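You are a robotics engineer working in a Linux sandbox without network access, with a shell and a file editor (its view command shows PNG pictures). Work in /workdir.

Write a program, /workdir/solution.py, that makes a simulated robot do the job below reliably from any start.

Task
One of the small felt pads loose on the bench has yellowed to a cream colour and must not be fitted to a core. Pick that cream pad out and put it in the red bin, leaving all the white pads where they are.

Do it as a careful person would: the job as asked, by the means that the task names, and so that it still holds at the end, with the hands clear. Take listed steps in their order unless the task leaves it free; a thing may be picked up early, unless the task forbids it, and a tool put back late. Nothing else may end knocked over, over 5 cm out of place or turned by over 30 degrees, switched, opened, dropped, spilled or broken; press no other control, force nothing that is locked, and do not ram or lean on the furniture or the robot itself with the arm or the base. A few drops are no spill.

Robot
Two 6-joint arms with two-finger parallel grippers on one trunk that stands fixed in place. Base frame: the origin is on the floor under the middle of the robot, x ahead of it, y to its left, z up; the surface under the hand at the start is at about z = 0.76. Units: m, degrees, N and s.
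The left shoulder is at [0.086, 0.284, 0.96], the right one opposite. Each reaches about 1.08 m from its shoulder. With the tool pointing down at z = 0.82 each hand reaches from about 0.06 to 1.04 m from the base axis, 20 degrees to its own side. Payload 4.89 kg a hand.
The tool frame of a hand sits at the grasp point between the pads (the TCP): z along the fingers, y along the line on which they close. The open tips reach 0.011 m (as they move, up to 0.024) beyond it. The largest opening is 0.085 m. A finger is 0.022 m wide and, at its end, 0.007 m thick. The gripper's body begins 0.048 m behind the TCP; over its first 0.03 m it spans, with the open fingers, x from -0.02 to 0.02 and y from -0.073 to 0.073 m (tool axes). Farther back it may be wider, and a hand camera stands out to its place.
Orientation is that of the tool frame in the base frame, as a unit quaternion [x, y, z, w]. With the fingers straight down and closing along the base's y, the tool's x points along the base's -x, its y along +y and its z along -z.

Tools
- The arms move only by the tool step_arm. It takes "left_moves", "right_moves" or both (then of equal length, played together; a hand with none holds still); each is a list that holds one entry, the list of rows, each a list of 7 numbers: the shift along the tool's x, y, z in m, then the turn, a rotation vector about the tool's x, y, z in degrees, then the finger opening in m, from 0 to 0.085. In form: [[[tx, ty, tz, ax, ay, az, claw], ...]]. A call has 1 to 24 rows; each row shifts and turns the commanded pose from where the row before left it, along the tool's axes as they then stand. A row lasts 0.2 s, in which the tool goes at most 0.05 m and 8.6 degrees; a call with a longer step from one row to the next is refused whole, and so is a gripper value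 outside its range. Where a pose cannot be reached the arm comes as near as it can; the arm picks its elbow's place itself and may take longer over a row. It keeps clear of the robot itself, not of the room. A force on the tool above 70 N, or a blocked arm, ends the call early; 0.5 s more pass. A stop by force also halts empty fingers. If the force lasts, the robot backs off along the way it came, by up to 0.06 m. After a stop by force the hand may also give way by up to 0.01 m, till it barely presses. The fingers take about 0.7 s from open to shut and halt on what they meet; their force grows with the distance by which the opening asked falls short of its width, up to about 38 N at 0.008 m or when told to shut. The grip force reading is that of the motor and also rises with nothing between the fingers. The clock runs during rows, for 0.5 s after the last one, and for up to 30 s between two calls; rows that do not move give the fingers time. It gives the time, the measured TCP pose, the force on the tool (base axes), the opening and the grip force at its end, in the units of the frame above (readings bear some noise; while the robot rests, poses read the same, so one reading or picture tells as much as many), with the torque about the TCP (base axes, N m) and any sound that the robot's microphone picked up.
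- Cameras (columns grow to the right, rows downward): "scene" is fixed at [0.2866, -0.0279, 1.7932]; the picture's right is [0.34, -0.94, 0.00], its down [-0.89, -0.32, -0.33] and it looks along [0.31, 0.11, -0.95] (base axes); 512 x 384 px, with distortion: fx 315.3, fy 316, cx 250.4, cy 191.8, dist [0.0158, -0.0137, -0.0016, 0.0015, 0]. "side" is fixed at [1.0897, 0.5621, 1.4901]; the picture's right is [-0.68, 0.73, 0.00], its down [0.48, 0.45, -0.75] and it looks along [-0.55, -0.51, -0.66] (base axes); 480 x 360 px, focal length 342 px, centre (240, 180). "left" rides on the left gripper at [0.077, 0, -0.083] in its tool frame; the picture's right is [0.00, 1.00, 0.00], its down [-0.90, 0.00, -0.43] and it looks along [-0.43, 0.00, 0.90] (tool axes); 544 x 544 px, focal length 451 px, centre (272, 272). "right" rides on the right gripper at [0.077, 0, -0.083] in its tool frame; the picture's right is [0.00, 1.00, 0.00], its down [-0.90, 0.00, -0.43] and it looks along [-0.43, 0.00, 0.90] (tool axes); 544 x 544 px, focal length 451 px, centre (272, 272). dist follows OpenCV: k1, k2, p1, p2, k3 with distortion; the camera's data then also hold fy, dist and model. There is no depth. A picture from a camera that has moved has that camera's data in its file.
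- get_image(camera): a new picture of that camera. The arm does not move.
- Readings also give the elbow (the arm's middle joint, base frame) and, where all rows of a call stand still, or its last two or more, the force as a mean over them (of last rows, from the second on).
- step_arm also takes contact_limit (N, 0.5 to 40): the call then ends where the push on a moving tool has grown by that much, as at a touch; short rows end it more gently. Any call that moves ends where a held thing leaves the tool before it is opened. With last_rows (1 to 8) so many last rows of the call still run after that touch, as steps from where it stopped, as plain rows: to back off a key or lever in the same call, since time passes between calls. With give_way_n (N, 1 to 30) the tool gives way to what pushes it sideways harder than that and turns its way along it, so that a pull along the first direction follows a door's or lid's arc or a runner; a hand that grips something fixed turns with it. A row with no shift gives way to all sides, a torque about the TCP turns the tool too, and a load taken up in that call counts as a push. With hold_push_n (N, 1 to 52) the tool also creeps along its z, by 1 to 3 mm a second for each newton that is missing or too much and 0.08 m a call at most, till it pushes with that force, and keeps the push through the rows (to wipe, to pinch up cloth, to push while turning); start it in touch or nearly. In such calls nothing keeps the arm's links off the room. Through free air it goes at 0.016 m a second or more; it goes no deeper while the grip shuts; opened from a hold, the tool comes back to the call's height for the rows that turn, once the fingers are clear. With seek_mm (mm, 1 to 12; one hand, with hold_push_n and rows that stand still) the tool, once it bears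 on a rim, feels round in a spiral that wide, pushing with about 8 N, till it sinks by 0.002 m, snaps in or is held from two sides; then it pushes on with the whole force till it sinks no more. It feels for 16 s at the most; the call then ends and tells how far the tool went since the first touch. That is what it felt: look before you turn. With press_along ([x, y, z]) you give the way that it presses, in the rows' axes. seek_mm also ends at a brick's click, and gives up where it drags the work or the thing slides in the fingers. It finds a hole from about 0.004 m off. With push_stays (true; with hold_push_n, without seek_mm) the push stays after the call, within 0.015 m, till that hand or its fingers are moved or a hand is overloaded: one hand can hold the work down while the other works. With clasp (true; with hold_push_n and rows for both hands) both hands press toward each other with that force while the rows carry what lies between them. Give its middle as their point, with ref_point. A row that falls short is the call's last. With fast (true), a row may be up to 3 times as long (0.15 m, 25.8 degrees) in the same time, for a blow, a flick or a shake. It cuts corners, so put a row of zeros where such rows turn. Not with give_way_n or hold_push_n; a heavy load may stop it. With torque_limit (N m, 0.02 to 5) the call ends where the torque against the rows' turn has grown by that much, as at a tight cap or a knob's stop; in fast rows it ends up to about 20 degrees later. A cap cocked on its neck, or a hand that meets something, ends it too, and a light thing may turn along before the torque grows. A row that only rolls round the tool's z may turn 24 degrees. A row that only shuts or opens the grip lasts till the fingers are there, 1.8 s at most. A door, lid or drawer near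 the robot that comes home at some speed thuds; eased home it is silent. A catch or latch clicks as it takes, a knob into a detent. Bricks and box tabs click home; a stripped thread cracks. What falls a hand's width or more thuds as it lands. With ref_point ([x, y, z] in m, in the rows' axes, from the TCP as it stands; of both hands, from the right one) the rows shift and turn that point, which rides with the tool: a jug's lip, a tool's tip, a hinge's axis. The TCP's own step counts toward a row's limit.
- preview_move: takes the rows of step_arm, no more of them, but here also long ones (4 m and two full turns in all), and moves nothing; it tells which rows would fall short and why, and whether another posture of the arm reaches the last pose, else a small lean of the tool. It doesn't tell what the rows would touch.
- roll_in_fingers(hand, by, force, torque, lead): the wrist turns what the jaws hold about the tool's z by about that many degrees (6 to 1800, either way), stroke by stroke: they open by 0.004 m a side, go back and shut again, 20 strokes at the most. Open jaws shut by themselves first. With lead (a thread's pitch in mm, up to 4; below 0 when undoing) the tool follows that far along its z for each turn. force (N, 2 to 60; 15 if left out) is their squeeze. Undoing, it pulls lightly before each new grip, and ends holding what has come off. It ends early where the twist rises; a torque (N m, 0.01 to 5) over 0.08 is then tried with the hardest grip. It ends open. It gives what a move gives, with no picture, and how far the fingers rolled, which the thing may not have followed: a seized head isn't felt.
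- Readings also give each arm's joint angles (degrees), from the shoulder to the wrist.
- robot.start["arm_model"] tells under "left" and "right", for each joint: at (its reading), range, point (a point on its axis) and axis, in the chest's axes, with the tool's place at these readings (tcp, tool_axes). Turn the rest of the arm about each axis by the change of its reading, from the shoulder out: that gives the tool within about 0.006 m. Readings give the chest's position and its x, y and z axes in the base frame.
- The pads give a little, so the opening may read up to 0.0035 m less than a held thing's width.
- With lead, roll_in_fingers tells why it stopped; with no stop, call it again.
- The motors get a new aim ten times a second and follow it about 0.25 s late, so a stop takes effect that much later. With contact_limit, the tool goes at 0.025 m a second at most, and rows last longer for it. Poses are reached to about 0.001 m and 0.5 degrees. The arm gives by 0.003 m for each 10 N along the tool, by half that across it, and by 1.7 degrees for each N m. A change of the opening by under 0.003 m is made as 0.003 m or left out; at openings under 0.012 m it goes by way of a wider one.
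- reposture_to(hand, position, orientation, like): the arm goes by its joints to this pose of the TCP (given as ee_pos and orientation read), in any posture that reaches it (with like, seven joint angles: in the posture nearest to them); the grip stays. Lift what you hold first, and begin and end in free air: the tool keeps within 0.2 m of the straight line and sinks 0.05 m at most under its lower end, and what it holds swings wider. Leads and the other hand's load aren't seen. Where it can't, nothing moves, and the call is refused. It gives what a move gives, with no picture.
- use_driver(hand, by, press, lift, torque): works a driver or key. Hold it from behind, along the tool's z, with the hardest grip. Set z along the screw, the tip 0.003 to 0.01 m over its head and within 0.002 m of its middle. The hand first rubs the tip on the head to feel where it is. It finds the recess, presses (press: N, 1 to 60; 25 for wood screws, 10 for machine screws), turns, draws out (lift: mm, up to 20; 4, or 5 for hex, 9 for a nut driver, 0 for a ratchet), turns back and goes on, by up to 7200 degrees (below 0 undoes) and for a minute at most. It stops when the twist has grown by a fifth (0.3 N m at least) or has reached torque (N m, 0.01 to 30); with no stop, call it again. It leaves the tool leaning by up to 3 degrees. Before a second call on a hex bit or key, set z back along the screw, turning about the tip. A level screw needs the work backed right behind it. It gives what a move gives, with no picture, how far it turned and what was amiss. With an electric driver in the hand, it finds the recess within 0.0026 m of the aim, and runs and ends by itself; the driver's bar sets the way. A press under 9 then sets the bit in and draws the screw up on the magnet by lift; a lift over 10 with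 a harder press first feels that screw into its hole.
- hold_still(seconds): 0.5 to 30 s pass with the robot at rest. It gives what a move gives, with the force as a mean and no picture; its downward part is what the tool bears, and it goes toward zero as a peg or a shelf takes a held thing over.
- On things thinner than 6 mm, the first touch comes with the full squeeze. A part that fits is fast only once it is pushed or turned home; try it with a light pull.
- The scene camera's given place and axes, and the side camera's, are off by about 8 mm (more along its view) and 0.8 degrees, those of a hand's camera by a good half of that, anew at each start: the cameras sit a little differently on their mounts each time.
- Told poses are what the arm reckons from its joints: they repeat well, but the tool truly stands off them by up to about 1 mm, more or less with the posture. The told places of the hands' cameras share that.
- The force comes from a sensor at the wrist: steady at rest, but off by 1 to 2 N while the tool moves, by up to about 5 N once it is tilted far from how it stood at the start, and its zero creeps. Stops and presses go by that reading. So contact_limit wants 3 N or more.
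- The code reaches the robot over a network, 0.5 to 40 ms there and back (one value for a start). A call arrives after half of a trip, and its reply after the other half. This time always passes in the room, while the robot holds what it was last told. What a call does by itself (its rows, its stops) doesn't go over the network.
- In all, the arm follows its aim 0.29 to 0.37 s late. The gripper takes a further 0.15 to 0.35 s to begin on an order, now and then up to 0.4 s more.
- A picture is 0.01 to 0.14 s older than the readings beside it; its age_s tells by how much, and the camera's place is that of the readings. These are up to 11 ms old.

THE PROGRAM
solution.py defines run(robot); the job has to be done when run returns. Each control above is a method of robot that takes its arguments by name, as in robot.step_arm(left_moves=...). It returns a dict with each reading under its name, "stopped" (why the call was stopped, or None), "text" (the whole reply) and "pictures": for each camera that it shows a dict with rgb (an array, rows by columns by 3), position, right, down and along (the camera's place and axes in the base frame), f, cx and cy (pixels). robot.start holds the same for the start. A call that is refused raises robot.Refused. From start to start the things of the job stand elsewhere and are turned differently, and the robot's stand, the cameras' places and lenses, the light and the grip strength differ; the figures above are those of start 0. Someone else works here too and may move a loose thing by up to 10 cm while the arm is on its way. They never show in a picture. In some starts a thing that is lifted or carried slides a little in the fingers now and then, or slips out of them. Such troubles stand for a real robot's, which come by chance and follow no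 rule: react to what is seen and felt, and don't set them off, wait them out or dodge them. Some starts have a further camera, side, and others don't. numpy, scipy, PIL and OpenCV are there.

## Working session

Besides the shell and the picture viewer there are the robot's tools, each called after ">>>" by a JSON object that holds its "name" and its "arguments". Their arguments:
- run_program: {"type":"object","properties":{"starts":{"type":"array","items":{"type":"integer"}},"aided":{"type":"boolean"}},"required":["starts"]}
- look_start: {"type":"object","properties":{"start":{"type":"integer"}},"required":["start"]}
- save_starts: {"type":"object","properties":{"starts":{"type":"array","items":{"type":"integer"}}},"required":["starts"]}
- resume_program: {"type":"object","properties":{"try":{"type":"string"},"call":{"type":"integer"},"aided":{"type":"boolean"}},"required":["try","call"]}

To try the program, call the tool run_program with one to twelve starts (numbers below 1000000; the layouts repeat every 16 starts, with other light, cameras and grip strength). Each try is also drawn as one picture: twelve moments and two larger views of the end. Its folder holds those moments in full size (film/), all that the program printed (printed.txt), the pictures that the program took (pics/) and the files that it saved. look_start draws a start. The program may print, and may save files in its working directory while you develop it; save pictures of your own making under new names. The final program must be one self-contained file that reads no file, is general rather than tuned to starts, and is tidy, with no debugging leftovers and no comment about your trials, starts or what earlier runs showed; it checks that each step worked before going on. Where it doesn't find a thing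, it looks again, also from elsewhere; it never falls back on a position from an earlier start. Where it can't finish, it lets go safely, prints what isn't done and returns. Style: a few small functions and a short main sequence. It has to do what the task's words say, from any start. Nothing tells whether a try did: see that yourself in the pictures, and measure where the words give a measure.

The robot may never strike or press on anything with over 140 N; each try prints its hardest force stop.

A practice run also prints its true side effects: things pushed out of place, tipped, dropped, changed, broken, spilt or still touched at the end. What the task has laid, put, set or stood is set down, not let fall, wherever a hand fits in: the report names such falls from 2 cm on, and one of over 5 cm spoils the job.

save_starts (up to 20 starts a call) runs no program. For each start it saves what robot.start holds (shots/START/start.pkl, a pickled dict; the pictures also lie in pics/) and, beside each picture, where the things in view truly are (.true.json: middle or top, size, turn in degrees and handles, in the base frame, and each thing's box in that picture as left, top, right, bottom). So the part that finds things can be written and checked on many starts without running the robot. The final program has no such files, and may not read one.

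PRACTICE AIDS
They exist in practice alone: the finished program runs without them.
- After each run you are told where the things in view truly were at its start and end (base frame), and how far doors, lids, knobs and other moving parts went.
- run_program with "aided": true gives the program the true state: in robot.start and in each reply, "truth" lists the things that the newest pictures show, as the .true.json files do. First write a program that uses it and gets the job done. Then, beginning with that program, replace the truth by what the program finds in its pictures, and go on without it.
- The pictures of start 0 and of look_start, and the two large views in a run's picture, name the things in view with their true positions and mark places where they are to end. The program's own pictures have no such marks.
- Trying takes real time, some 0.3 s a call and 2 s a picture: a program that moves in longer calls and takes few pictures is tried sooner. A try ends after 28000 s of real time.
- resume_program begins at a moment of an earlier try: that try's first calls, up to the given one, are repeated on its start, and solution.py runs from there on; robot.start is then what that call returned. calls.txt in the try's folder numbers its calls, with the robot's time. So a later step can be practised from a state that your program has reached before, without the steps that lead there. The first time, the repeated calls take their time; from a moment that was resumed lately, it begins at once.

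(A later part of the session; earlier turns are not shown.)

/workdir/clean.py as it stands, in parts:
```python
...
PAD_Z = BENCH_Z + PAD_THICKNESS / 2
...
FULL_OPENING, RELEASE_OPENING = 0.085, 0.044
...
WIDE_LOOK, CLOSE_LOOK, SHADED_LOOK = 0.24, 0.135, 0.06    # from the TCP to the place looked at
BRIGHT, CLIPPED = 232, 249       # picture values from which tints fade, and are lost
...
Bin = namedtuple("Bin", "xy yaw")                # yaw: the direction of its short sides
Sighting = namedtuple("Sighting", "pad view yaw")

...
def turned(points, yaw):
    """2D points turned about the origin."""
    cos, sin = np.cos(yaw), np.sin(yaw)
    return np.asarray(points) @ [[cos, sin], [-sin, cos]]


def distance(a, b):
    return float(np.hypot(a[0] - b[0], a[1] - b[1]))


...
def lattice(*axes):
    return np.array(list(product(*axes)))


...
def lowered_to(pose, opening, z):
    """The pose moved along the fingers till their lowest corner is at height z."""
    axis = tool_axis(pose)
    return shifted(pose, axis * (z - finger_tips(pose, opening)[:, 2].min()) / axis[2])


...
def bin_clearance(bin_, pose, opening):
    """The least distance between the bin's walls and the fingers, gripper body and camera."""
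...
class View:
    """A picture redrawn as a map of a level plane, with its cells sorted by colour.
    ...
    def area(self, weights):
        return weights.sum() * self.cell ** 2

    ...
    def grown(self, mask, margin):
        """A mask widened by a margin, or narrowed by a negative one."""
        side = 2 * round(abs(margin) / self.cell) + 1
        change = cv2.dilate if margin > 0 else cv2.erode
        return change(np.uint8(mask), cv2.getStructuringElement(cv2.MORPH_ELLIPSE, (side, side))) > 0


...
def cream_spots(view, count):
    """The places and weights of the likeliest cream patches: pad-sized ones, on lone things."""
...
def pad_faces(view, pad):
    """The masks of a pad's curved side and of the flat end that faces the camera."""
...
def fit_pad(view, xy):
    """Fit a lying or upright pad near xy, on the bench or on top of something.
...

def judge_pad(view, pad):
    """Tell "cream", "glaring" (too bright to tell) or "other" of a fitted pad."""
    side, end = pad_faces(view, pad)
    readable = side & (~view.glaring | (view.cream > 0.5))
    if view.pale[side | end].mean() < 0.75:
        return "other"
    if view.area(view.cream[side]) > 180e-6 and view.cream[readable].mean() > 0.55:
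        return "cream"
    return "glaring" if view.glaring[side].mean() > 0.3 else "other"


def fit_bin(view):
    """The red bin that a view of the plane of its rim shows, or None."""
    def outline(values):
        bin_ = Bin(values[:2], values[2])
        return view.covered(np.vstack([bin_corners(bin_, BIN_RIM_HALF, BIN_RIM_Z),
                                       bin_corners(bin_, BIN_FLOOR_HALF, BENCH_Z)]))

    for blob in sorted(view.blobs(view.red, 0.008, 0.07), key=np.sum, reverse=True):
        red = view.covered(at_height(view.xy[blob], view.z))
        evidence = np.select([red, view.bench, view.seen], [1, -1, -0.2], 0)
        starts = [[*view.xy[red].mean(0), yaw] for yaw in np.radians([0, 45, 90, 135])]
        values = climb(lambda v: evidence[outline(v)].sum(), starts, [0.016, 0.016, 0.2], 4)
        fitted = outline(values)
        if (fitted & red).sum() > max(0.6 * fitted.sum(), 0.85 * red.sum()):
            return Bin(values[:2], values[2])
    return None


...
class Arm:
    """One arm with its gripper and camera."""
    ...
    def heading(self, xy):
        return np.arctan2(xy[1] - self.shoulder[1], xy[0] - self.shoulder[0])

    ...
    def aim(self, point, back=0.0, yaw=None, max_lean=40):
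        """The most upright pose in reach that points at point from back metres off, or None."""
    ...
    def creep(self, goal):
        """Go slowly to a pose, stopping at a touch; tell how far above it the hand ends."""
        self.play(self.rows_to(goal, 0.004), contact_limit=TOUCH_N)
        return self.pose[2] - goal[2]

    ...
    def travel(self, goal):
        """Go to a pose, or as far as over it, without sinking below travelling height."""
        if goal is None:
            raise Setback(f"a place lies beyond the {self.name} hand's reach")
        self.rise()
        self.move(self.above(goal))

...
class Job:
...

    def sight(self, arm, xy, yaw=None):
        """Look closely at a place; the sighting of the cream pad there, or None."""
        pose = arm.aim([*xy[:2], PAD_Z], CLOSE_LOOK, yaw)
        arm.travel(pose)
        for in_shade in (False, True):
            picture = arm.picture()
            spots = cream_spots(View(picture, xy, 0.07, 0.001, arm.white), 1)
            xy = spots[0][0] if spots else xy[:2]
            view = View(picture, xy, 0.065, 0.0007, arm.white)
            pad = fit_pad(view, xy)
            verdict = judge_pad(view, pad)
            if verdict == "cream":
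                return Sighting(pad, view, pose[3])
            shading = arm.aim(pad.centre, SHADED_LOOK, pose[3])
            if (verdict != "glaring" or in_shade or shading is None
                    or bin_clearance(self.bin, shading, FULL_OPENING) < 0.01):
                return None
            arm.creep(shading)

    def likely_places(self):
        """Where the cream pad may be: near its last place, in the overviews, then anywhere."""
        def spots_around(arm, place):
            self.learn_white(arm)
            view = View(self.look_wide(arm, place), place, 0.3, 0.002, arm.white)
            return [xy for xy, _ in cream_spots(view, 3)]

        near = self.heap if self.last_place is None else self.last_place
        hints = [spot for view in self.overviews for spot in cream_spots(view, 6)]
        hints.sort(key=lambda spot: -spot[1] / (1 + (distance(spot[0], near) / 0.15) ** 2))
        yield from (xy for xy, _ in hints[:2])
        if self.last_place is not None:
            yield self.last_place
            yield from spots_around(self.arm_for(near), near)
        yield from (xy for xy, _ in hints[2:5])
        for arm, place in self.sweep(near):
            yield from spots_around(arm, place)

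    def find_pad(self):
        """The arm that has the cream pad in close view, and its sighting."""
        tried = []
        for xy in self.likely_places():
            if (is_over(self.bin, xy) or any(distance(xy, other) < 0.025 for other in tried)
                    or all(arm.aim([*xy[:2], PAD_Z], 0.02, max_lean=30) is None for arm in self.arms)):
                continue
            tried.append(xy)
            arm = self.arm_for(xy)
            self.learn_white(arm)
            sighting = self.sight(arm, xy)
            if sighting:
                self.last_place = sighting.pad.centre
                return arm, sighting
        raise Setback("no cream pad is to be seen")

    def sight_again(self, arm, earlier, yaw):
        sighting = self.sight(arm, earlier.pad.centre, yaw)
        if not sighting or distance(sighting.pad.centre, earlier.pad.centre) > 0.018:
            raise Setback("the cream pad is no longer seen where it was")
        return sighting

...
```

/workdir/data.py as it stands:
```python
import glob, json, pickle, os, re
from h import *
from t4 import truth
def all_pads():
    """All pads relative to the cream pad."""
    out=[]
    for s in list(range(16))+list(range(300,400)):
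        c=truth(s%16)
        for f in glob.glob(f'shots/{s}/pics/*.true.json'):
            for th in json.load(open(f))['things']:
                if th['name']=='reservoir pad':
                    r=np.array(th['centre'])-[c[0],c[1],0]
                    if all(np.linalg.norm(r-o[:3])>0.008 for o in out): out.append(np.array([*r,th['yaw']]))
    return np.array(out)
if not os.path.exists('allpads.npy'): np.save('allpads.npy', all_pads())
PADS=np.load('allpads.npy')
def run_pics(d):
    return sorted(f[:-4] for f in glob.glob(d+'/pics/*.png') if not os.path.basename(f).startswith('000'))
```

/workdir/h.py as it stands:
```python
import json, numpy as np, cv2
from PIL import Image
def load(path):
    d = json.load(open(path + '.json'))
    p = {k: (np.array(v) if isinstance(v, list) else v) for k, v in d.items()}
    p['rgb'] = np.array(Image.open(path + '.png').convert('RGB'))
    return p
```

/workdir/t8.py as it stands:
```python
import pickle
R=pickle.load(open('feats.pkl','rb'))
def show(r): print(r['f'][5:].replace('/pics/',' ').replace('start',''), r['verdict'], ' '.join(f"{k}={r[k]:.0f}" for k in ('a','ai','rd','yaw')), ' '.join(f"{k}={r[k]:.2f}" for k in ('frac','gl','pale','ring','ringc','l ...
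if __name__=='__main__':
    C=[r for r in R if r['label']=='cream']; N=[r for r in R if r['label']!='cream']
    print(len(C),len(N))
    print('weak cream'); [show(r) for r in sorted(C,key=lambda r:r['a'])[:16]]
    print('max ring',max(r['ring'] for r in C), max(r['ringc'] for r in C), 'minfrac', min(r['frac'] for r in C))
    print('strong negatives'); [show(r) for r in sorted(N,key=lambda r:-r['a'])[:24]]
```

```bash
cd /workdir && python - <<'EOF'
s=open('clean.py').read()
old=s[s.index("def judge_pad("):s.index("def fit_bin(")]
new='''def judge_pad(view, pad):
    """Tell "cream", "glaring" (too bright to tell) or "other" of a fitted pad."""
    side, end = pad_faces(view, pad)
    body = side | end
    if view.area(side & view.pale) < 400e-6 or view.pale[body].mean() < 0.75:
        return "other"
    border = view.grown(body, 0.0045) & ~view.grown(body, 0.002)
    as_bright = view.pale & (view.level > 0.8 * np.median(view.level[side]))
    merging = (as_bright + 2 * view.cream)[border].mean()    # a stain has no edge of its own
    if merging > 0.6:
        return "other"
    readable = view.grown(side, -0.001) & view.lit & ((view.peak < BRIGHT) | (view.cream > 0.5))
    cream, white = view.area(view.cream[readable]), view.area(1 - view.cream[readable])
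    if cream > max(400e-6, 2 * white) or (cream > max(150e-6, 3 * white) and merging < 0.1):
        return "cream"
    return "glaring" if white < 150e-6 and np.median(view.peak[side]) > BRIGHT else "other"


'''
s=s.replace(old,new)
s=s.replace('Sighting = namedtuple("Sighting", "pad view yaw")','Sighting = namedtuple("Sighting", "pad verdict view yaw")    # yaw: that of the hand')
old=s[s.index("    def sight(self, arm"):s.index("    def likely_places(")]
new='''    def sight(self, arm, xy, yaw, back=CLOSE_LOOK, search=False):
        """Look closely at the pad at xy, or with search at the likeliest one around it."""
        pose = arm.aim([*xy[:2], PAD_Z], back, yaw)
        arm.travel(pose)
        if pose[2] < arm.pose[2] - 0.02 and bin_clearance(self.bin, pose, FULL_OPENING) > 0.01:
            arm.creep(pose)
        picture = arm.picture()
        spots = cream_spots(View(picture, xy, 0.07, 0.001, arm.white), 1) if search else []
        xy = spots[0][0] if spots else xy[:2]
        view = View(picture, xy, 0.065, 0.0007, arm.white)
        pad = fit_pad(view, xy)
        return Sighting(pad, judge_pad(view, pad), view, yaw)

    def identify(self, arm, xy):
        """Sight the likeliest pad around xy; if it glares, put it in the hand's shadow."""
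        sighting = self.sight(arm, xy, arm.heading(xy), search=True)
        for twist in np.radians([0, -35, 35]):
            if sighting.verdict == "glaring":
                sighting = self.sight(arm, sighting.pad.centre, arm.heading(xy) + twist, SHADED_LOOK)
        return sighting

'''
s=s.replace(old,new)
s=s.replace('''            sighting = self.sight(arm, xy)
            if sighting:
''','''            sighting = self.identify(arm, xy)
            if sighting.verdict == "cream":
''')
s=s.replace('''        if not sighting or distance(sighting.pad.centre, earlier.pad.centre) > 0.018:''','''        if sighting.verdict == "other" or distance(sighting.pad.centre, earlier.pad.centre) > 0.018:''')
open('clean.py','w').write(s)
EOF
python t7.py | tail -1; python - <<'EOF'
from t8 import *
from collections import Counter
print(Counter((r['label'],r['verdict']) for r in R))
[show(r) for r in R if r['label']=='cream' and r['verdict']=='other']
print('--')
[show(r) for r in R if r['label']!='cream' and r['verdict']=='cream']
EOF
```

```text
353
Counter({('cream', 'cream'): 158, ('other', 'other'): 78, ('white', 'glaring'): 45, ('white', 'other'): 38, ('cream', 'glaring'): 20, ('other', 'glaring'): 14})
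--
```

```bash
cd /workdir && cat > dbg_tail.py <<'EOF'


# ---- debug harness
def _wrap(owner, name, fmt):
    f = getattr(owner, name) if not isinstance(owner, dict) else owner[name]
    def g(*a, **k):
        r = f(*a, **k)
        print(fmt(r, *a))
        return r
    if isinstance(owner, dict): owner[name] = g
    else: setattr(owner, name, g)
_r = lambda v, n=3: np.round(v, n).tolist()
_wrap(globals(), 'judge_pad', lambda r, v, p: f"{r} {_r(p.centre)} y{np.degrees(p.yaw):.0f}{' U' if p.upright else ''} a{v.area(v.cream[pad_faces(v, p)[0]])*1e6:.0f}")
_wrap(Arm, 'creep', lambda r, a, g: f"creep {a.name} {_r(g[:3])} short {r:.3f} y{np.degrees(g[3]):.0f} w{a.width:.3f}{' touch' if a.reading['stopped'] else ''}")
EOF
cat > drop_tail.py <<'EOF'

_play, _run = Arm.play, run
_state = {}
def play(self, rows, **options):
    if self.holding and _state["left"] is not None and len(rows) > 1 and not options:
        if _state["left"] < len(rows):
            n, _state["left"] = _state["left"], None
            if n: _play(self, rows[:n])
            print("DROP at", _r(self.pose[:3]))
            _play(self, [[0] * 6 + [0.04]]); _play(self, [[0] * 6 + [0.0]])
            self.reading = dict(self.reading, stopped="the held thing left the tool")
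            return False
        _state["left"] -= len(rows)
    return _play(self, rows, **options)
Arm.play = play
def run(robot):
    rng = np.random.default_rng(int(np.sum(robot.start["pictures"]["scene"]["rgb"], dtype=np.int64)))
    _state["left"] = int(rng.integers(3, 22))
    _run(robot)
EOF
cat clean.py dbg_tail.py drop_tail.py > solution.py
```

```text
(no output)
```

>>> {"name": "run_program", "arguments": {"starts": [318,367,398,400,401,402,403,404]}}

```text
start 318: the program ran to its end; ended at 110 s after 65 calls; force stops 0; side effects: none; picture: runs/014_start318/film.png
truly, at the start (base frame, m): reservoir pad middle [0.862, 0.196, 0.769], turned -119.0 degrees; reject bin middle [0.621, -0.152, 0.802], turned 94.0 degrees; reservoir pad middle [0.7, 0.24, 0.775], turned -90.0 degrees; reservoir pad middle [0.69, 0.19, 0.769], turned -90.0 degrees; wick sleeve middle [0.747, 0.355, 0.773], turned -102.0 degrees; wick sleeve middle [0.748, 0.36, 0.773], turned -104.0 degrees; wick sleeve middle [0.751, 0.369, 0.77], turned -105.0 degrees; reservoir pad middle [0.702, 0.132, 0.769], turned 35.0 degrees; wick sleeve middle [0.761, 0.364, 0.768], turned -56.0 degrees; reservoir pad middle [0.762, 0.226, 0.769], turned -46.0 degrees; wick sleeve middle [0.758, 0.377, 0.768], turned -23.0 degrees; wick sleeve middle [0.762, 0.354, 0.765], turned -45.0 degrees; reservoir pad middle [0.738, 0.167, 0.769], turned 100.0 degrees; wick sleeve middle [0.74, 0.444, 0.776], turned 18.0 degrees; reservoir pad middle [0.779, 0.255, 0.769], turned -30.0 degrees; wick sleeve middle [0.756, 0.399, 0.768], turned -31.0 degrees
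truly, at the end (base frame, m): reservoir pad middle [0.626, -0.155, 0.772], turned -109.0 degrees; reject bin middle [0.62, -0.154, 0.802], turned 94.0 degrees; bench scale tare button middle [0.574, -0.535, 0.779], slid to -0.0 (shut 0.0, open 0.002); batch card middle [0.61, -0.68, 0.761], turned -86.0 degrees; bench scale middle [0.66, -0.48, 0.769], turned -90.0 degrees
truly, parts that move: bench scale tare button slides from 0 (shut) to 2 (open) mm: -0 at the start, -0 to -0 on the way, -0 at the end
cream [0.867, 0.198, 0.769] y61 a795
cream [0.863, 0.201, 0.769] y62 a910
creep left [0.863, 0.197, 0.786] short 0.001 y62 w0.050
DROP at [0.721, -0.005, 0.926]
Setback: the held thing left the tool
cream [0.728, -0.005, 0.769] y-17 a895
cream [0.728, -0.003, 0.769] y-17 a880
cream [0.728, -0.009, 0.769] y159 a901
creep right [0.728, -0.009, 0.786] short 0.009 y-21 w0.050 touch
Setback: the fingers met something on their way down
cream [0.728, -0.004, 0.769] y-20 a875
cream [0.729, -0.01, 0.769] y-21 a897
creep right [0.727, -0.01, 0.786] short 0.000 y-21 w0.050
creep right [0.627, -0.151, 0.788] short 0.005 y70 w0.014 touch
The cream pad is in the red bin.

start 367: the program ran to its end; ended at 425 s after 244 calls; force stops 0; side effects: none; picture: runs/014_start367/film.png
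truly, at the start (base frame, m): reservoir pad middle [0.962, 0.246, 0.769], turned -119.0 degrees; reject bin middle [0.954, -0.164, 0.802], turned -87.0 degrees; reservoir pad middle [0.79, 0.24, 0.769], turned -90.0 degrees; reservoir pad middle [0.8, 0.29, 0.775], turned -90.0 degrees; reservoir pad middle [0.802, 0.182, 0.769], turned 35.0 degrees; reservoir pad middle [0.8, 0.13, 0.769], turned -90.0 degrees; reservoir pad middle [0.838, 0.217, 0.769], turned 100.0 degrees; reservoir pad middle [0.81, 0.08, 0.769], turned -90.0 degrees
truly, at the end (base frame, m): reservoir pad middle [0.601, 0.204, 0.769], turned -130.0 degrees; reject bin middle [0.954, -0.164, 0.802], turned -87.0 degrees; bench scale tare button middle [0.674, -0.485, 0.779], slid to -0.0 (shut 0.0, open 0.002)
truly, parts that move: bench scale tare button slides from 0 (shut) to 2 (open) mm: -0 at the start, -0 to -0 on the way, -0 at the end
glaring [0.973, 0.25, 0.769] y60 a32
creep left [0.967, 0.251, 0.829] short -0.000 y-10 w0.085
cream [0.973, 0.249, 0.769] y61 a529
glaring [0.964, 0.256, 0.769] y58 a144
creep left [0.963, 0.246, 0.788] short 0.000 y58 w0.050
DROP at [0.7, 0.236, 0.934]
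Setback: the held thing left the tool
cream [0.696, 0.238, 0.769] y0 a817
cream [0.695, 0.238, 0.769] y180 a824
cream [0.696, 0.235, 0.769] y93 a850
creep right [0.697, 0.236, 0.788] short -0.000 y93 w0.050
creep right [0.602, 0.233, 0.785] short 0.001 y50 w0.016
cream [0.601, 0.234, 0.769] y48 a822
cream [0.601, 0.232, 0.769] y141 a423
cream [0.6, 0.234, 0.769] y139 a825
creep right [0.602, 0.233, 0.786] short -0.000 y-41 w0.050
creep right [0.595, 0.135, 0.785] short -0.001 y46 w0.015 touch
cream [0.589, 0.132, 0.769] y44 a810
cream [0.589, 0.13, 0.769] y46 a834
cream [0.588, 0.132, 0.769] y44 a259
creep right [0.59, 0.132, 0.786] short 0.000 y44 w0.050
creep right [0.74, -0.09, 0.785] short 0.006 y26 w0.015 touch
cream [0.741, -0.086, 0.769] y207 a818
cream [0.743, -0.086, 0.769] y26 a491
cream [0.74, -0.087, 0.769] y28 a818
creep right [0.741, -0.089, 0.786] short -0.001 y28 w0.050
creep right [0.598, 0.205, 0.785] short 0.000 y49 w0.015 touch
cream [0.595, 0.207, 0.769] y50 a241
cream [0.598, 0.208, 0.769] y47 a809
cream [0.595, 0.206, 0.769] y44 a793
creep right [0.598, 0.205, 0.786] short 0.000 y44 w0.050
creep right [0.595, 0.108, 0.785] short 0.000 y45 w0.016 touch
cream [0.587, 0.105, 0.769] y43 a802
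cream [0.588, 0.103, 0.769] y43 a825
cream [0.587, 0.104, 0.769] y43 a796
creep right [0.588, 0.104, 0.786] short 0.000 y43 w0.050
creep right [0.602, 0.233, 0.785] short 0.002 y50 w0.015
cream [0.6, 0.234, 0.769] y49 a257
cream [0.6, 0.232, 0.769] y51 a824
cream [0.6, 0.234, 0.769] y46 a708
creep right [0.602, 0.233, 0.786] short 0.001 y46 w0.050
creep right [0.595, 0.135, 0.785] short 0.001 y46 w0.015 touch
cream [0.595, 0.137, 0.769] y43 a445
cream [0.595, 0.135, 0.769] y46 a835
cream [0.595, 0.138, 0.769] y46 a787
creep right [0.597, 0.136, 0.786] short 0.001 y46 w0.050
creep right [0.74, -0.09, 0.785] short 0.002 y26 w0.015 touch
cream [0.738, -0.087, 0.769] y26 a837
cream [0.737, -0.09, 0.769] y24 a838
cream [0.738, -0.087, 0.769] y26 a676
creep right [0.74, -0.09, 0.786] short 0.001 y26 w0.050
creep right [0.598, 0.205, 0.785] short 0.008 y49 w0.015 touch
Not done: the cream pad is not in the red bin.

start 398: the program ran to its end; ended at 55 s after 31 calls; force stops 0; side effects: pad was dropped, not set down; reservoir pad was let fall 15 cm into its place; picture: runs/014_start398/film.png
truly, at the start (base frame, m): reservoir pad middle [0.862, 0.196, 0.769], turned -119.0 degrees; reject bin middle [0.621, -0.152, 0.802], turned 94.0 degrees; reservoir pad middle [0.69, -0.03, 0.769], turned -90.0 degrees; reservoir pad middle [0.75, -0.02, 0.769], turned 70.0 degrees; reservoir pad middle [0.7, 0.24, 0.775], turned -90.0 degrees; bench scale middle [0.66, -0.48, 0.769], turned -90.0 degrees; reservoir pad middle [0.69, 0.19, 0.769], turned -90.0 degrees; reservoir pad middle [0.71, 0.03, 0.769], turned -90.0 degrees; reservoir pad middle [0.863, -0.051, 0.769], turned 153.0 degrees; reservoir pad middle [0.702, 0.132, 0.769], turned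 35.0 degrees; reservoir pad middle [0.738, 0.167, 0.769], turned 100.0 degrees; reservoir pad middle [0.785, 0.02, 0.769], turned 10.0 degrees; wick sleeve middle [0.747, 0.355, 0.773], turned -102.0 degrees; reservoir pad middle [0.762, 0.226, 0.769], turned -46.0 degrees; wick sleeve middle [0.748, 0.36, 0.773], turned -104.0 degrees; lid middle [0.89, -0.48, 0.819], turned -90.0 degrees
truly, at the end (base frame, m): reservoir pad middle [0.672, -0.104, 0.772], turned 158.0 degrees; reject bin middle [0.621, -0.152, 0.802], turned 94.0 degrees; bench scale tare button middle [0.574, -0.535, 0.779], slid to -0.0 (shut 0.0, open 0.002); batch card middle [0.61, -0.68, 0.761], turned -86.0 degrees; bench scale middle [0.66, -0.48, 0.769], turned -90.0 degrees; wick sleeve middle [0.732, 0.505, 0.777], turned 48.0 degrees
truly, parts that move: bench scale tare button slides from 0 (shut) to 2 (open) mm: -0 at the start, -0 to -0 on the way, -0 at the end
glaring [0.862, 0.192, 0.769] y60 a169
creep left [0.862, 0.192, 0.829] short 0.000 y-16 w0.085
cream [0.862, 0.193, 0.769] y60 a728
glaring [0.866, 0.194, 0.769] y61 a139
creep left [0.863, 0.196, 0.786] short -0.000 y61 w0.050
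DROP at [0.672, -0.104, 0.941]
Setback: the held thing left the tool
The cream pad is in the red bin.

start 400: the program ran to its end; ended at 305 s after 187 calls; force stops 0; side effects: none; picture: runs/014_start400/film.png
truly, at the start (base frame, m): reservoir pad middle [0.912, 0.246, 0.769], turned -119.0 degrees; reject bin middle [0.507, -0.175, 0.802], turned -52.0 degrees; reservoir pad middle [0.75, 0.29, 0.775], turned -90.0 degrees; reservoir pad middle [0.74, 0.24, 0.769], turned -90.0 degrees; reservoir pad middle [0.752, 0.182, 0.769], turned 35.0 degrees; reservoir pad middle [0.788, 0.217, 0.769], turned 100.0 degrees; reservoir pad middle [0.812, 0.276, 0.769], turned -46.0 degrees; reservoir pad middle [0.829, 0.305, 0.769], turned -30.0 degrees; wick sleeve middle [0.797, 0.405, 0.773], turned -102.0 degrees; reservoir pad middle [0.75, 0.13, 0.769], turned -90.0 degrees; wick sleeve middle [0.798, 0.41, 0.773], turned -104.0 degrees; reservoir pad middle [0.832, 0.342, 0.769], turned 5.0 degrees; reservoir pad middle [0.805, 0.168, 0.769], turned 60.0 degrees; reservoir pad middle [0.835, 0.208, 0.769], turned 20.0 degrees; reservoir pad middle [0.852, 0.266, 0.769], turned -18.0 degrees; wick sleeve middle [0.801, 0.419, 0.77], turned -105.0 degrees
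truly, at the end (base frame, m): reservoir pad middle [0.651, -0.035, 0.775], turned 169.0 degrees; reject bin middle [0.502, -0.274, 0.802], turned -52.0 degrees; bench scale tare button middle [0.624, -0.485, 0.779], slid to -0.0 (shut 0.0, open 0.002); batch card middle [0.66, -0.63, 0.761], turned -86.0 degrees
truly, parts that move: bench scale tare button slides from 0 (shut) to 2 (open) mm: -0 at the start, -0 to -0 on the way, -0 at the end
243, 0.769] y63 a837
cream [0.917, 0.247, 0.769] y59 a836
creep left [0.912, 0.247, 0.786] short -0.000 y59 w0.050
DROP at [0.656, -0.017, 0.929]
Setback: the held thing left the tool
other [0.648, -0.036, 0.775] y-9 U a1
other [0.627, -0.381, 0.809] y78 a4
other [0.647, -0.037, 0.775] y172 U a0
other [0.702, -0.401, 0.809] y57 a1
other [0.632, -0.478, 0.809] y90 a8
other [0.718, -0.446, 0.805] y99 a770
other [0.96, 0.278, 0.815] y-3 U a0
other [0.969, 0.287, 0.815] y170 U a0
other [0.606, -0.383, 0.809] y88 a12
other [1.06, -0.42, 0.769] y89 a481
glaring [0.755, -0.398, 0.809] y36 a0
creep right [0.755, -0.398, 0.829] short -0.000 y5 w0.085
other [0.744, -0.389, 0.815] y189 U a0
other [0.746, -0.616, 0.775] y173 U a0
other [0.632, -0.49, 0.809] y79 a7
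cream [0.975, -0.642, 0.769] y93 a585
other [0.971, -0.642, 0.769] y4 a479
Setback: the cream pad is no longer seen where it was
other [0.973, -0.642, 0.769] y83 a488
cream [0.98, -0.707, 0.769] y83 a569
other [0.97, -0.696, 0.785] y184 a550
Setback: the cream pad is no longer seen where it was
cream [0.976, -0.667, 0.769] y82 a512
other [0.971, -0.66, 0.769] y4 a602
Setback: the cream pad is no longer seen where it was
other [0.975, -0.666, 0.769] y84 a507
cream [0.974, -0.597, 0.769] y94 a439
other [0.969, -0.615, 0.769] y79 a600
Setback: the cream pad is no longer seen where it was
other [0.976, -0.666, 0.769] y83 a557
other [0.973, -0.597, 0.769] y90 a384
other [0.976, -0.62, 0.769] y90 a486
other [0.982, -0.647, 0.769] y96 a456
cream [0.979, -0.662, 0.769] y81 a556
other [0.971, -0.662, 0.769] y184 a530
Setback: the cream pad is no longer seen where it was
cream [0.976, -0.668, 0.769] y87 a544
other [0.971, -0.66, 0.769] y6 a521
Setback: the cream pad is no longer seen where it was
other [0.975, -0.667, 0.769] y86 a502
cream [0.979, -0.708, 0.769] y81 a590
other [0.969, -0.722, 0.783] y84 a683
Setback: the cream pad is no longer seen where it was
other [0.975, -0.667, 0.769] y86 a554
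other [0.979, -0.734, 0.769] y82 a592
other [0.982, -0.641, 0.769] y97 a593
other [0.641, -0.466, 0.809] y96 a0
other [0.642, -0.376, 0.809] y88 a0
other [0.717, -0.454, 0.809] y103 a0
cream [0.975, -0.643, 0.769] y93 a551
other [0.97, -0.654, 0.769] y80 a505
Setback: the cream pad is no longer seen where it was
other [0.975, -0.667, 0.769] y87 a537
cream [0.975, -0.668, 0.769] y87 a448
other [0.971, -0.659, 0.769] y-2 a512
Setback: the cream pad is no longer seen where it was
Not done: the cream pad is not in the red bin.

start 401: the program ran to its end; ended at 80 s after 46 calls; force stops 0; side effects: none; picture: runs/014_start401/film.png
truly, at the start (base frame, m): reservoir pad middle [0.862, 0.247, 0.769], turned -119.0 degrees; reject bin middle [0.737, -0.215, 0.802], turned -108.0 degrees; reservoir pad middle [0.69, 0.24, 0.769], turned -90.0 degrees; reservoir pad middle [0.7, 0.29, 0.775], turned -90.0 degrees; reservoir pad middle [0.702, 0.182, 0.769], turned 35.0 degrees; bench scale tare button middle [0.574, -0.485, 0.779], slid to -0.0 (shut 0.0, open 0.002); reservoir pad middle [0.7, 0.13, 0.769], turned -90.0 degrees; bench scale middle [0.66, -0.43, 0.769], turned -90.0 degrees; reservoir pad middle [0.738, 0.217, 0.769], turned 100.0 degrees
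truly, at the end (base frame, m): reservoir pad middle [0.734, -0.187, 0.772], turned 77.0 degrees; reject bin middle [0.737, -0.215, 0.802], turned -108.0 degrees; bench scale tare button middle [0.574, -0.485, 0.779], slid to -0.0 (shut 0.0, open 0.002); batch card middle [0.61, -0.63, 0.761], turned -86.0 degrees; bench scale middle [0.66, -0.43, 0.769], turned -90.0 degrees; wick sleeve middle [0.725, 0.552, 0.773], turned 55.0 degrees; wick sleeve middle [0.732, 0.556, 0.777], turned 48.0 degrees; rubber stamp middle [0.73, -0.63, 0.799], turned -90.0 degrees
truly, parts that move: bench scale tare button slides from 0 (shut) to 2 (open) mm: -0 at the start, -0 to -0 on the way, -0 at the end
cream [0.855, 0.249, 0.769] y63 a904
cream [0.858, 0.241, 0.769] y62 a906
creep left [0.862, 0.247, 0.786] short -0.001 y62 w0.050
DROP at [0.862, 0.247, 0.867]
Setback: the held thing left the tool
cream [0.856, 0.249, 0.769] y61 a902
cream [0.858, 0.242, 0.769] y61 a895
creep left [0.861, 0.247, 0.786] short 0.000 y61 w0.050
creep left [0.737, -0.188, 0.789] short 0.007 y-103 w0.014 touch
The cream pad is in the red bin.

start 402: the program ran to its end; ended at 225 s after 129 calls; force stops 0; side effects: none; picture: runs/014_start402/film.png
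truly, at the start (base frame, m): reservoir pad middle [0.912, 0.196, 0.769], turned -119.0 degrees; reject bin middle [0.56, -0.213, 0.802], turned 164.0 degrees; reservoir pad middle [0.74, 0.19, 0.769], turned -90.0 degrees; reservoir pad middle [0.75, 0.24, 0.775], turned -90.0 degrees; reservoir pad middle [0.752, 0.132, 0.769], turned 35.0 degrees; reservoir pad middle [0.75, 0.08, 0.769], turned -90.0 degrees; bench scale tare button middle [0.624, -0.535, 0.779], slid to -0.0 (shut 0.0, open 0.002); bench scale middle [0.71, -0.48, 0.769], turned -90.0 degrees; reservoir pad middle [0.788, 0.167, 0.769], turned 100.0 degrees; reservoir pad middle [0.76, 0.03, 0.769], turned -90.0 degrees; reservoir pad middle [0.805, 0.118, 0.769], turned 60.0 degrees; reservoir pad middle [0.812, 0.226, 0.769], turned -46.0 degrees; reservoir pad middle [0.74, -0.03, 0.769], turned -90.0 degrees; reservoir pad middle [0.835, 0.158, 0.769], turned 20.0 degrees; reservoir pad middle [0.818, 0.065, 0.769], turned 130.0 degrees; reservoir pad middle [0.829, 0.255, 0.769], turned -30.0 degrees
truly, at the end (base frame, m): reservoir pad middle [0.563, -0.212, 0.772], turned 98.0 degrees; reject bin middle [0.56, -0.213, 0.802], turned 164.0 degrees; bench scale tare button middle [0.624, -0.535, 0.779], slid to -0.0 (shut 0.0, open 0.002); batch card middle [0.66, -0.68, 0.761], turned -86.0 degrees; bench scale middle [0.71, -0.48, 0.769], turned -90.0 degrees
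truly, parts that move: bench scale tare button slides from 0 (shut) to 2 (open) mm: -0 at the start, -0 to -0 on the way, -0 at the end
cream [0.912, 0.197, 0.769] y61 a920
cream [0.912, 0.195, 0.769] y61 a908
creep left [0.913, 0.196, 0.786] short -0.000 y61 w0.051
DROP at [0.671, -0.076, 0.934]
Setback: the held thing left the tool
glaring [0.671, -0.077, 0.769] y163 a126
creep right [0.671, -0.077, 0.829] short 0.000 y30 w0.085
glaring [0.669, -0.078, 0.769] y163 a225
glaring [0.671, -0.078, 0.769] y161 a112
creep right [0.671, -0.078, 0.829] short 0.000 y65 w0.085
glaring [0.669, -0.079, 0.769] y-17 a105
glaring [0.671, -0.078, 0.769] y167 a99
creep right [0.671, -0.078, 0.829] short -0.001 y28 w0.085
glaring [0.669, -0.077, 0.769] y161 a319
glaring [0.671, -0.078, 0.769] y-19 a123
creep right [0.671, -0.078, 0.829] short 0.000 y63 w0.085
glaring [0.668, -0.079, 0.769] y-17 a122
glaring [0.67, -0.079, 0.769] y-19 a125
creep right [0.67, -0.079, 0.829] short -0.000 y30 w0.085
glaring [0.669, -0.078, 0.769] y161 a176
glaring [0.67, -0.079, 0.769] y163 a105
creep right [0.67, -0.079, 0.829] short -0.001 y65 w0.085
glaring [0.669, -0.08, 0.769] y161 a149
other [0.848, 0.218, 0.775] y106 U a0
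glaring [0.835, 0.02, 0.769] y14 a8
creep right [0.835, 0.02, 0.829] short -0.000 y29 w0.085
glaring [0.833, 0.02, 0.769] y13 a12
creep right [0.833, 0.02, 0.829] short -0.001 y-6 w0.085
other [0.824, 0.02, 0.775] y150 U a0
other [0.785, -0.427, 0.809] y21 a0
other [0.979, -0.674, 0.769] y89 a491
other [0.97, -0.714, 0.785] y71 a545
other [0.832, 0.159, 0.775] y151 U a0
glaring [0.74, -0.028, 0.769] y1 a10
creep right [0.74, -0.028, 0.829] short 0.000 y33 w0.085
glaring [0.738, -0.03, 0.769] y90 a14
creep right [0.738, -0.03, 0.829] short -0.000 y-2 w0.085
other [0.74, -0.029, 0.769] y94 a8
cream [0.672, -0.077, 0.769] y-20 a224
glaring [0.67, -0.078, 0.769] y164 a129
glaring [0.671, -0.075, 0.769] y73 a62
creep right [0.667, -0.081, 0.786] short -0.000 y73 w0.036
creep right [0.561, -0.212, 0.788] short 0.002 y8 w0.015 touch
The cream pad is in the red bin.

start 403: the program ran to its end; ended at 47 s after 27 calls; force stops 0; side effects: pad was dropped, not set down; reservoir pad was let fall 14 cm into its place; picture: runs/014_start403/film.png
truly, at the start (base frame, m): reservoir pad middle [0.862, 0.196, 0.769], turned -119.0 degrees; reject bin middle [0.516, -0.19, 0.802], turned -73.0 degrees; reservoir pad middle [0.7, 0.24, 0.775], turned -90.0 degrees; reservoir pad middle [0.69, 0.19, 0.769], turned -90.0 degrees; reservoir pad middle [0.702, 0.132, 0.769], turned 35.0 degrees; reservoir pad middle [0.762, 0.226, 0.769], turned -46.0 degrees; reservoir pad middle [0.738, 0.167, 0.769], turned 100.0 degrees; wick sleeve middle [0.747, 0.355, 0.773], turned -102.0 degrees; wick sleeve middle [0.748, 0.36, 0.773], turned -104.0 degrees; reservoir pad middle [0.779, 0.255, 0.769], turned -30.0 degrees; reservoir pad middle [0.782,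 0.292, 0.769], turned 5.0 degrees; wick sleeve middle [0.751, 0.369, 0.77], turned -105.0 degrees; wick sleeve middle [0.747, 0.376, 0.766], turned -14.0 degrees; wick sleeve middle [0.761, 0.364, 0.768], turned -56.0 degrees; wick sleeve middle [0.762, 0.354, 0.765], turned -45.0 degrees; wick sleeve middle [0.758, 0.377, 0.768], turned -23.0 degrees
truly, at the end (base frame, m): reservoir pad middle [0.522, -0.145, 0.772], turned 119.0 degrees; reject bin middle [0.516, -0.19, 0.802], turned -73.0 degrees; bench scale tare button middle [0.574, -0.535, 0.779], slid to -0.0 (shut 0.0, open 0.002); batch card middle [0.61, -0.68, 0.761], turned -86.0 degrees; bench scale middle [0.66, -0.48, 0.769], turned -90.0 degrees
truly, parts that move: bench scale tare button slides from 0 (shut) to 2 (open) mm: -0 at the start, -0 to -0 on the way, -0 at the end
cream [0.862, 0.198, 0.769] y60 a937
cream [0.862, 0.197, 0.769] y60 a957
creep left [0.863, 0.197, 0.786] short -0.000 y60 w0.050
DROP at [0.585, -0.104, 0.939]
Setback: the held thing left the tool
The cream pad is in the red bin.

start 404: the program ran to its end; ended at 81 s after 44 calls; force stops 0; side effects: none; picture: runs/014_start404/film.png
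truly, at the start (base frame, m): reservoir pad middle [0.912, 0.196, 0.769], turned -119.0 degrees; reject bin middle [0.663, -0.18, 0.802], turned -171.0 degrees; reservoir pad middle [0.75, 0.24, 0.775], turned -90.0 degrees; reservoir pad middle [0.74, 0.19, 0.769], turned -90.0 degrees; reservoir pad middle [0.752, 0.132, 0.769], turned 35.0 degrees; reservoir pad middle [0.788, 0.167, 0.769], turned 100.0 degrees; reservoir pad middle [0.75, 0.08, 0.769], turned -90.0 degrees; reservoir pad middle [0.812, 0.226, 0.769], turned -46.0 degrees; reservoir pad middle [0.805, 0.118, 0.769], turned 60.0 degrees; reservoir pad middle [0.829, 0.255, 0.769], turned -30.0 degrees; wick sleeve middle [0.797, 0.355, 0.773], turned -102.0 degrees; reservoir pad middle [0.835, 0.158, 0.769], turned 20.0 degrees; wick sleeve middle [0.798, 0.36, 0.773], turned -104.0 degrees; reservoir pad middle [0.832, 0.292, 0.769], turned 5.0 degrees; reservoir pad middle [0.76, 0.03, 0.769], turned -90.0 degrees; reservoir pad middle [0.852, 0.216, 0.769], turned -18.0 degrees
truly, at the end (base frame, m): reservoir pad middle [0.665, -0.179, 0.772], turned 165.0 degrees; reject bin middle [0.663, -0.18, 0.802], turned -171.0 degrees; bench scale tare button middle [0.624, -0.535, 0.779], slid to -0.0 (shut 0.0, open 0.002); batch card middle [0.66, -0.68, 0.761], turned -86.0 degrees; bench scale middle [0.71, -0.48, 0.769], turned -90.0 degrees
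truly, parts that move: bench scale tare button slides from 0 (shut) to 2 (open) mm: -0 at the start, -0 to -0 on the way, -0 at the end
cream [0.915, 0.196, 0.769] y61 a912
cream [0.914, 0.2, 0.769] y60 a914
creep left [0.911, 0.197, 0.786] short 0.001 y60 w0.050
DROP at [0.912, 0.196, 0.894]
Setback: the held thing left the tool
cream [0.915, 0.197, 0.769] y67 a918
cream [0.914, 0.201, 0.769] y66 a911
creep left [0.912, 0.198, 0.786] short -0.000 y66 w0.050
creep left [0.666, -0.179, 0.788] short 0.002 y-15 w0.015 touch
The cream pad is in the red bin.
```

```bash
cd /workdir && python - <<'EOF'
from data import *
import clean as S
def near(d,xy,cam,n,maxz=1.03):
    out=[]
    for f in run_pics(d):
        if not f.endswith(cam): continue
        p=load(f); axis=p['position']+p['along']*(0.769-p['position'][2])/p['along'][2]
        if S.distance(axis,xy)<0.08 and p['position'][2]<maxz: out.append(f)
    return out[:n]
fs=near('runs/014_start400',(0.651,-0.035),'right',2)+near('runs/014_start400',(0.975,-0.64),'right',1)+near('runs/014_start402',(0.671,-0.077),'right',3)
print(fs)
ims=[cv2.resize(load(f)['rgb'],(420,420),interpolation=cv2.INTER_AREA) for f in fs]
Image.fromarray(np.vstack([np.hstack(ims[:3]),np.hstack(ims[3:6])])).save('sheet.png')
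EOF
```

```text
['runs/014_start400/pics/037_right', 'runs/014_start400/pics/042_right', 'runs/014_start400/pics/118_right', 'runs/014_start402/pics/040_right', 'runs/014_start402/pics/044_right', 'runs/014_start402/pics/047_right']
```

View /workdir/sheet.png

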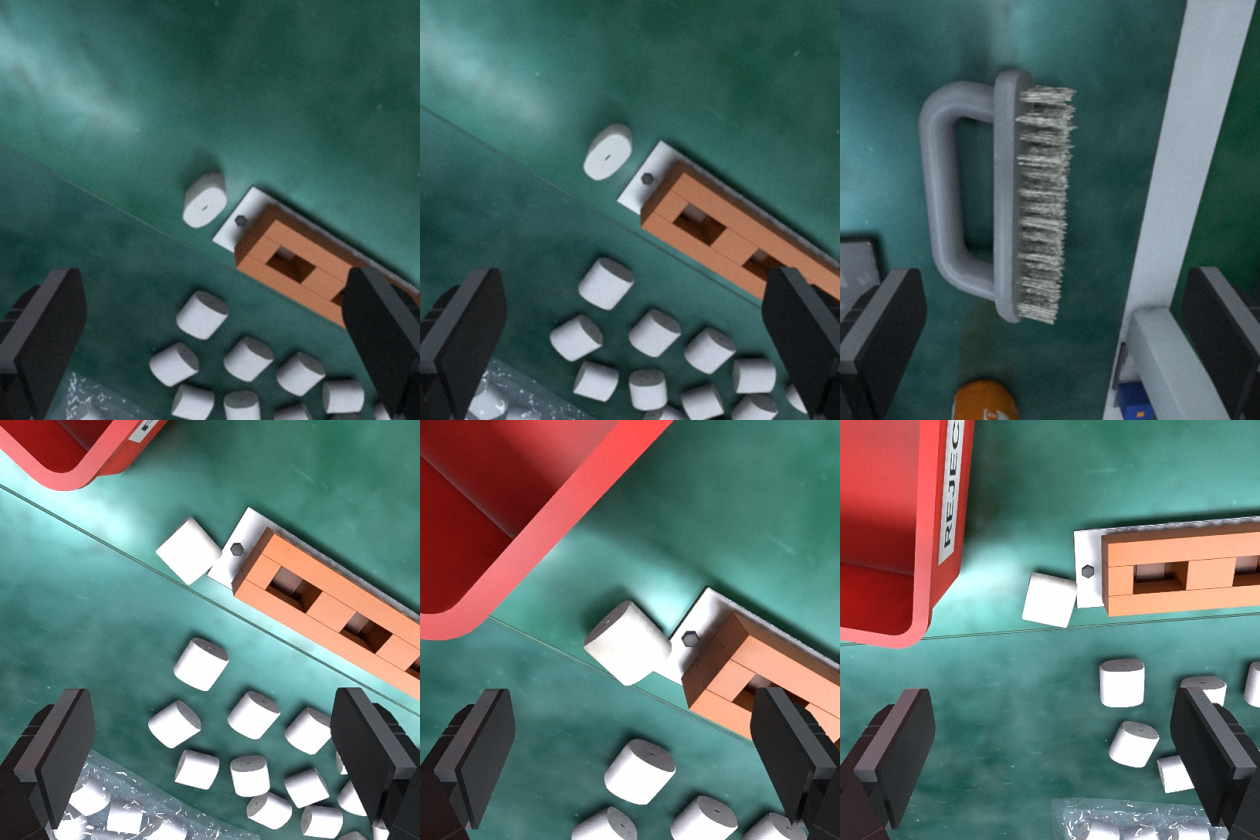

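```bash
cd /workdir && cat > t11.py <<'EOF'
from data import *
import clean as S, types
st=pickle.load(open('shots/367/start.pkl','rb'))
robot=types.SimpleNamespace(start=st)
arms=[S.Arm(robot,'left'),S.Arm(robot,'right')]
for n in ['004_scene','005_side']:
    p=load('runs/014_start367/pics/'+n)
    b=S.fit_bin(S.View(p,S.BENCH_MIDDLE,S.BENCH_HALF,0.004,z=S.BIN_RIM_Z)); print(n,b)
def best(arm,bin_,max_lean,lift=0.001,tw=105):
    heading=arm.heading(bin_.xy); out=(-1,None)
    for offset in S.lattice([-0.03,-0.015,0,0.015,0.03],[-0.04,-0.02,0,0.02,0.04]):
        pose=arm.aim([*bin_.xy+S.turned(offset,bin_.yaw),S.BIN_FLOOR_Z],0.03,max_lean=max_lean)
        for twist in np.radians(range(-tw,tw+1,15)) if pose is not None else ():
            q=S.lowered_to(np.array([*pose[:3],heading+twist,*pose[4:]]),S.RELEASE_OPENING,S.BIN_FLOOR_Z+lift)
            c=S.bin_clearance(bin_,q,S.RELEASE_OPENING)
            if c>out[0]: out=(c,round(np.degrees(twist)),round(np.degrees(np.hypot(*q[4:]))))
    return (round(out[0]*1000),*out[1:])
for xy in [(0.954,-0.164),(0.974,-0.164),(0.954,-0.07),(0.97,-0.06),(0.96,-0.3)]:
  for yaw in (-87,-142,0):
    b=S.Bin(np.array(xy),np.radians(yaw))
    print(xy,yaw,[best(arms[1],b,m) for m in (10,16,24)],'lift',best(arms[1],b,24,0.008),'tw',best(arms[1],b,24,0.001,135))
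EOF
python t11.py; python - <<'EOF'
import pickle,numpy as np
st=pickle.load(open('/workdir/shots/367/start.pkl','rb'))
print(st['arm_model']['right']['range'], st['arm_model']['right']['point'][0])
EOF
```

```text
004_scene Bin(xy=array([ 0.96822984, -0.14945823]), yaw=np.float64(1.6249999999999998))
005_side Bin(xy=array([ 0.94861993, -0.15847291]), yaw=np.float64(1.6353981633974481))
(0.954, -0.164) -87 [(8, -105, 10), (10, -105, 16), (10, -105, 16)] lift (15, -90, 10) tw (10, -105, 16)
(0.954, -0.164) -142 [(11, 30, 2), (11, 30, 2), (11, 30, 2)] lift (11, 15, 2) tw (11, 30, 2)
(0.954, -0.164) 0 [(11, -15, 0), (11, -15, 0), (11, -15, 0)] lift (13, -15, 2) tw (11, -15, 0)
(0.974, -0.164) -87 [(3, -105, 8), (15, -105, 14), (15, -105, 14)] lift (17, -105, 20) tw (15, -105, 14)
(0.974, -0.164) -142 [(8, 30, 6), (8, 30, 6), (8, 30, 6)] lift (9, 15, 6) tw (8, 30, 6)
(0.974, -0.164) 0 [(7, -15, 6), (7, -15, 6), (7, -15, 6)] lift (11, -15, 6) tw (9, 135, 12)
(0.954, -0.07) -87 [(1, -105, 10), (14, -105, 16), (14, -105, 22)] lift (19, -105, 24) tw (15, -120, 22)
(0.954, -0.07) -142 [(6, 15, 8), (6, 15, 8), (6, 15, 8)] lift (10, 15, 8) tw (9, -135, 20)
(0.954, -0.07) 0 [(7, -30, 8), (7, -30, 8), (7, -30, 8)] lift (8, -15, 8) tw (9, 135, 20)
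(0.97, -0.06) -87 [(-1, 75, 10), (-1, -45, 12), (14, -105, 24)] lift (13, -105, 24) tw (14, -105, 24)
(0.97, -0.06) -142 [(-2, 15, 10), (3, 15, 12), (3, 15, 12)] lift (8, 15, 12) tw (12, -135, 24)
(0.97, -0.06) 0 [(-3, 15, 10), (3, -15, 12), (3, -15, 12)] lift (6, -30, 18) tw (12, 135, 24)
(0.96, -0.3) -87 [(12, -90, 0), (12, -90, 0), (12, -90, 0)] lift (13, 90, 0) tw (12, -90, 0)
(0.96, -0.3) -142 [(12, 30, 0), (12, 30, 0), (12, 30, 0)] lift (14, 30, 0) tw (12, 30, 0)
(0.96, -0.3) 0 [(12, -15, 0), (12, -15, 0), (12, -15, 0)] lift (12, -15, 0) tw (12, -15, 0)
[[-170.0, 170.0], [-95.0, 112.0], [0.0, 0.0], [2.0, 164.0], [-66.0, 273.0], [-170.0, 170.0], [-175.0, 175.0]] [0.06, -0.42, 0.0]
```

View /workdir/runs/014_start400/film.png

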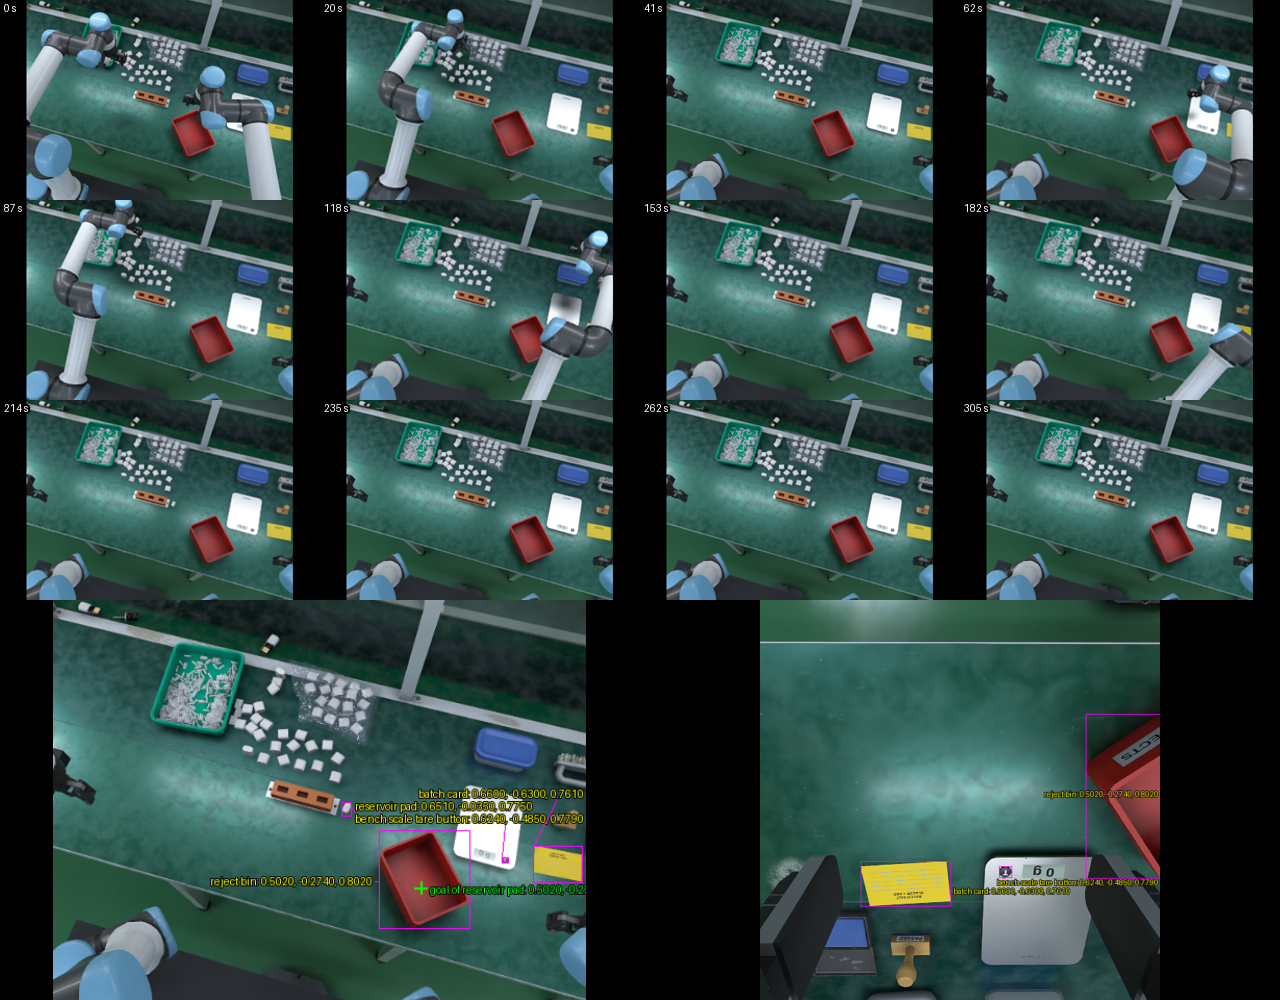

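```bash
cd /workdir && python - <<'EOF'
from data import *
import clean as S
for f in run_pics('runs/014_start400')[:12]:
    p=load(f)
    b=S.fit_bin(S.View(p,(0.55,-0.15),0.4,0.004,z=S.BIN_RIM_Z)); print(f[-12:], None if b is None else np.round(b.xy,3))
EOF
head -30 runs/014_start400/calls.txt | tr '\n' ';'
```

```text
cs/004_scene [ 0.518 -0.159]
ics/005_side [ 0.499 -0.177]
ics/007_left None
ics/010_left None
ics/012_left None
cs/029_scene [ 0.516 -0.157]
ics/030_side [ 0.501 -0.177]
cs/032_right [ 0.51  -0.172]
cs/035_right None
cs/037_right None
cs/040_right None
cs/042_right None
1 3.1 s step_arm;2 6.7 s step_arm;3 6.7 s get_image;4 7.0 s get_image;5 11.5 s step_arm;6 11.5 s get_image;7 13.5 s step_arm;8 13.5 s get_image;9 16.5 s step_arm;10 16.6 s get_image;11 18.2 s step_arm;12 19.5 s step_arm;13 23.1 s step_arm;14 24.6 s step_arm;15 25.5 s step_arm;16 27.2 s step_arm;17 30.2 s step_arm;18 31.7 s step_arm;19 33.2 s step_arm;20 34.1 s step_arm;21 35.8 s step_arm;22 40.6 s step_arm;23 40.6 s get_image;24 40.8 s get_image;25 44.5 s step_arm;26 44.5 s get_image;27 48.1 s step_arm;28 48.1 s get_image;29 50.7 s step_arm;30 50.7 s get_image;
```

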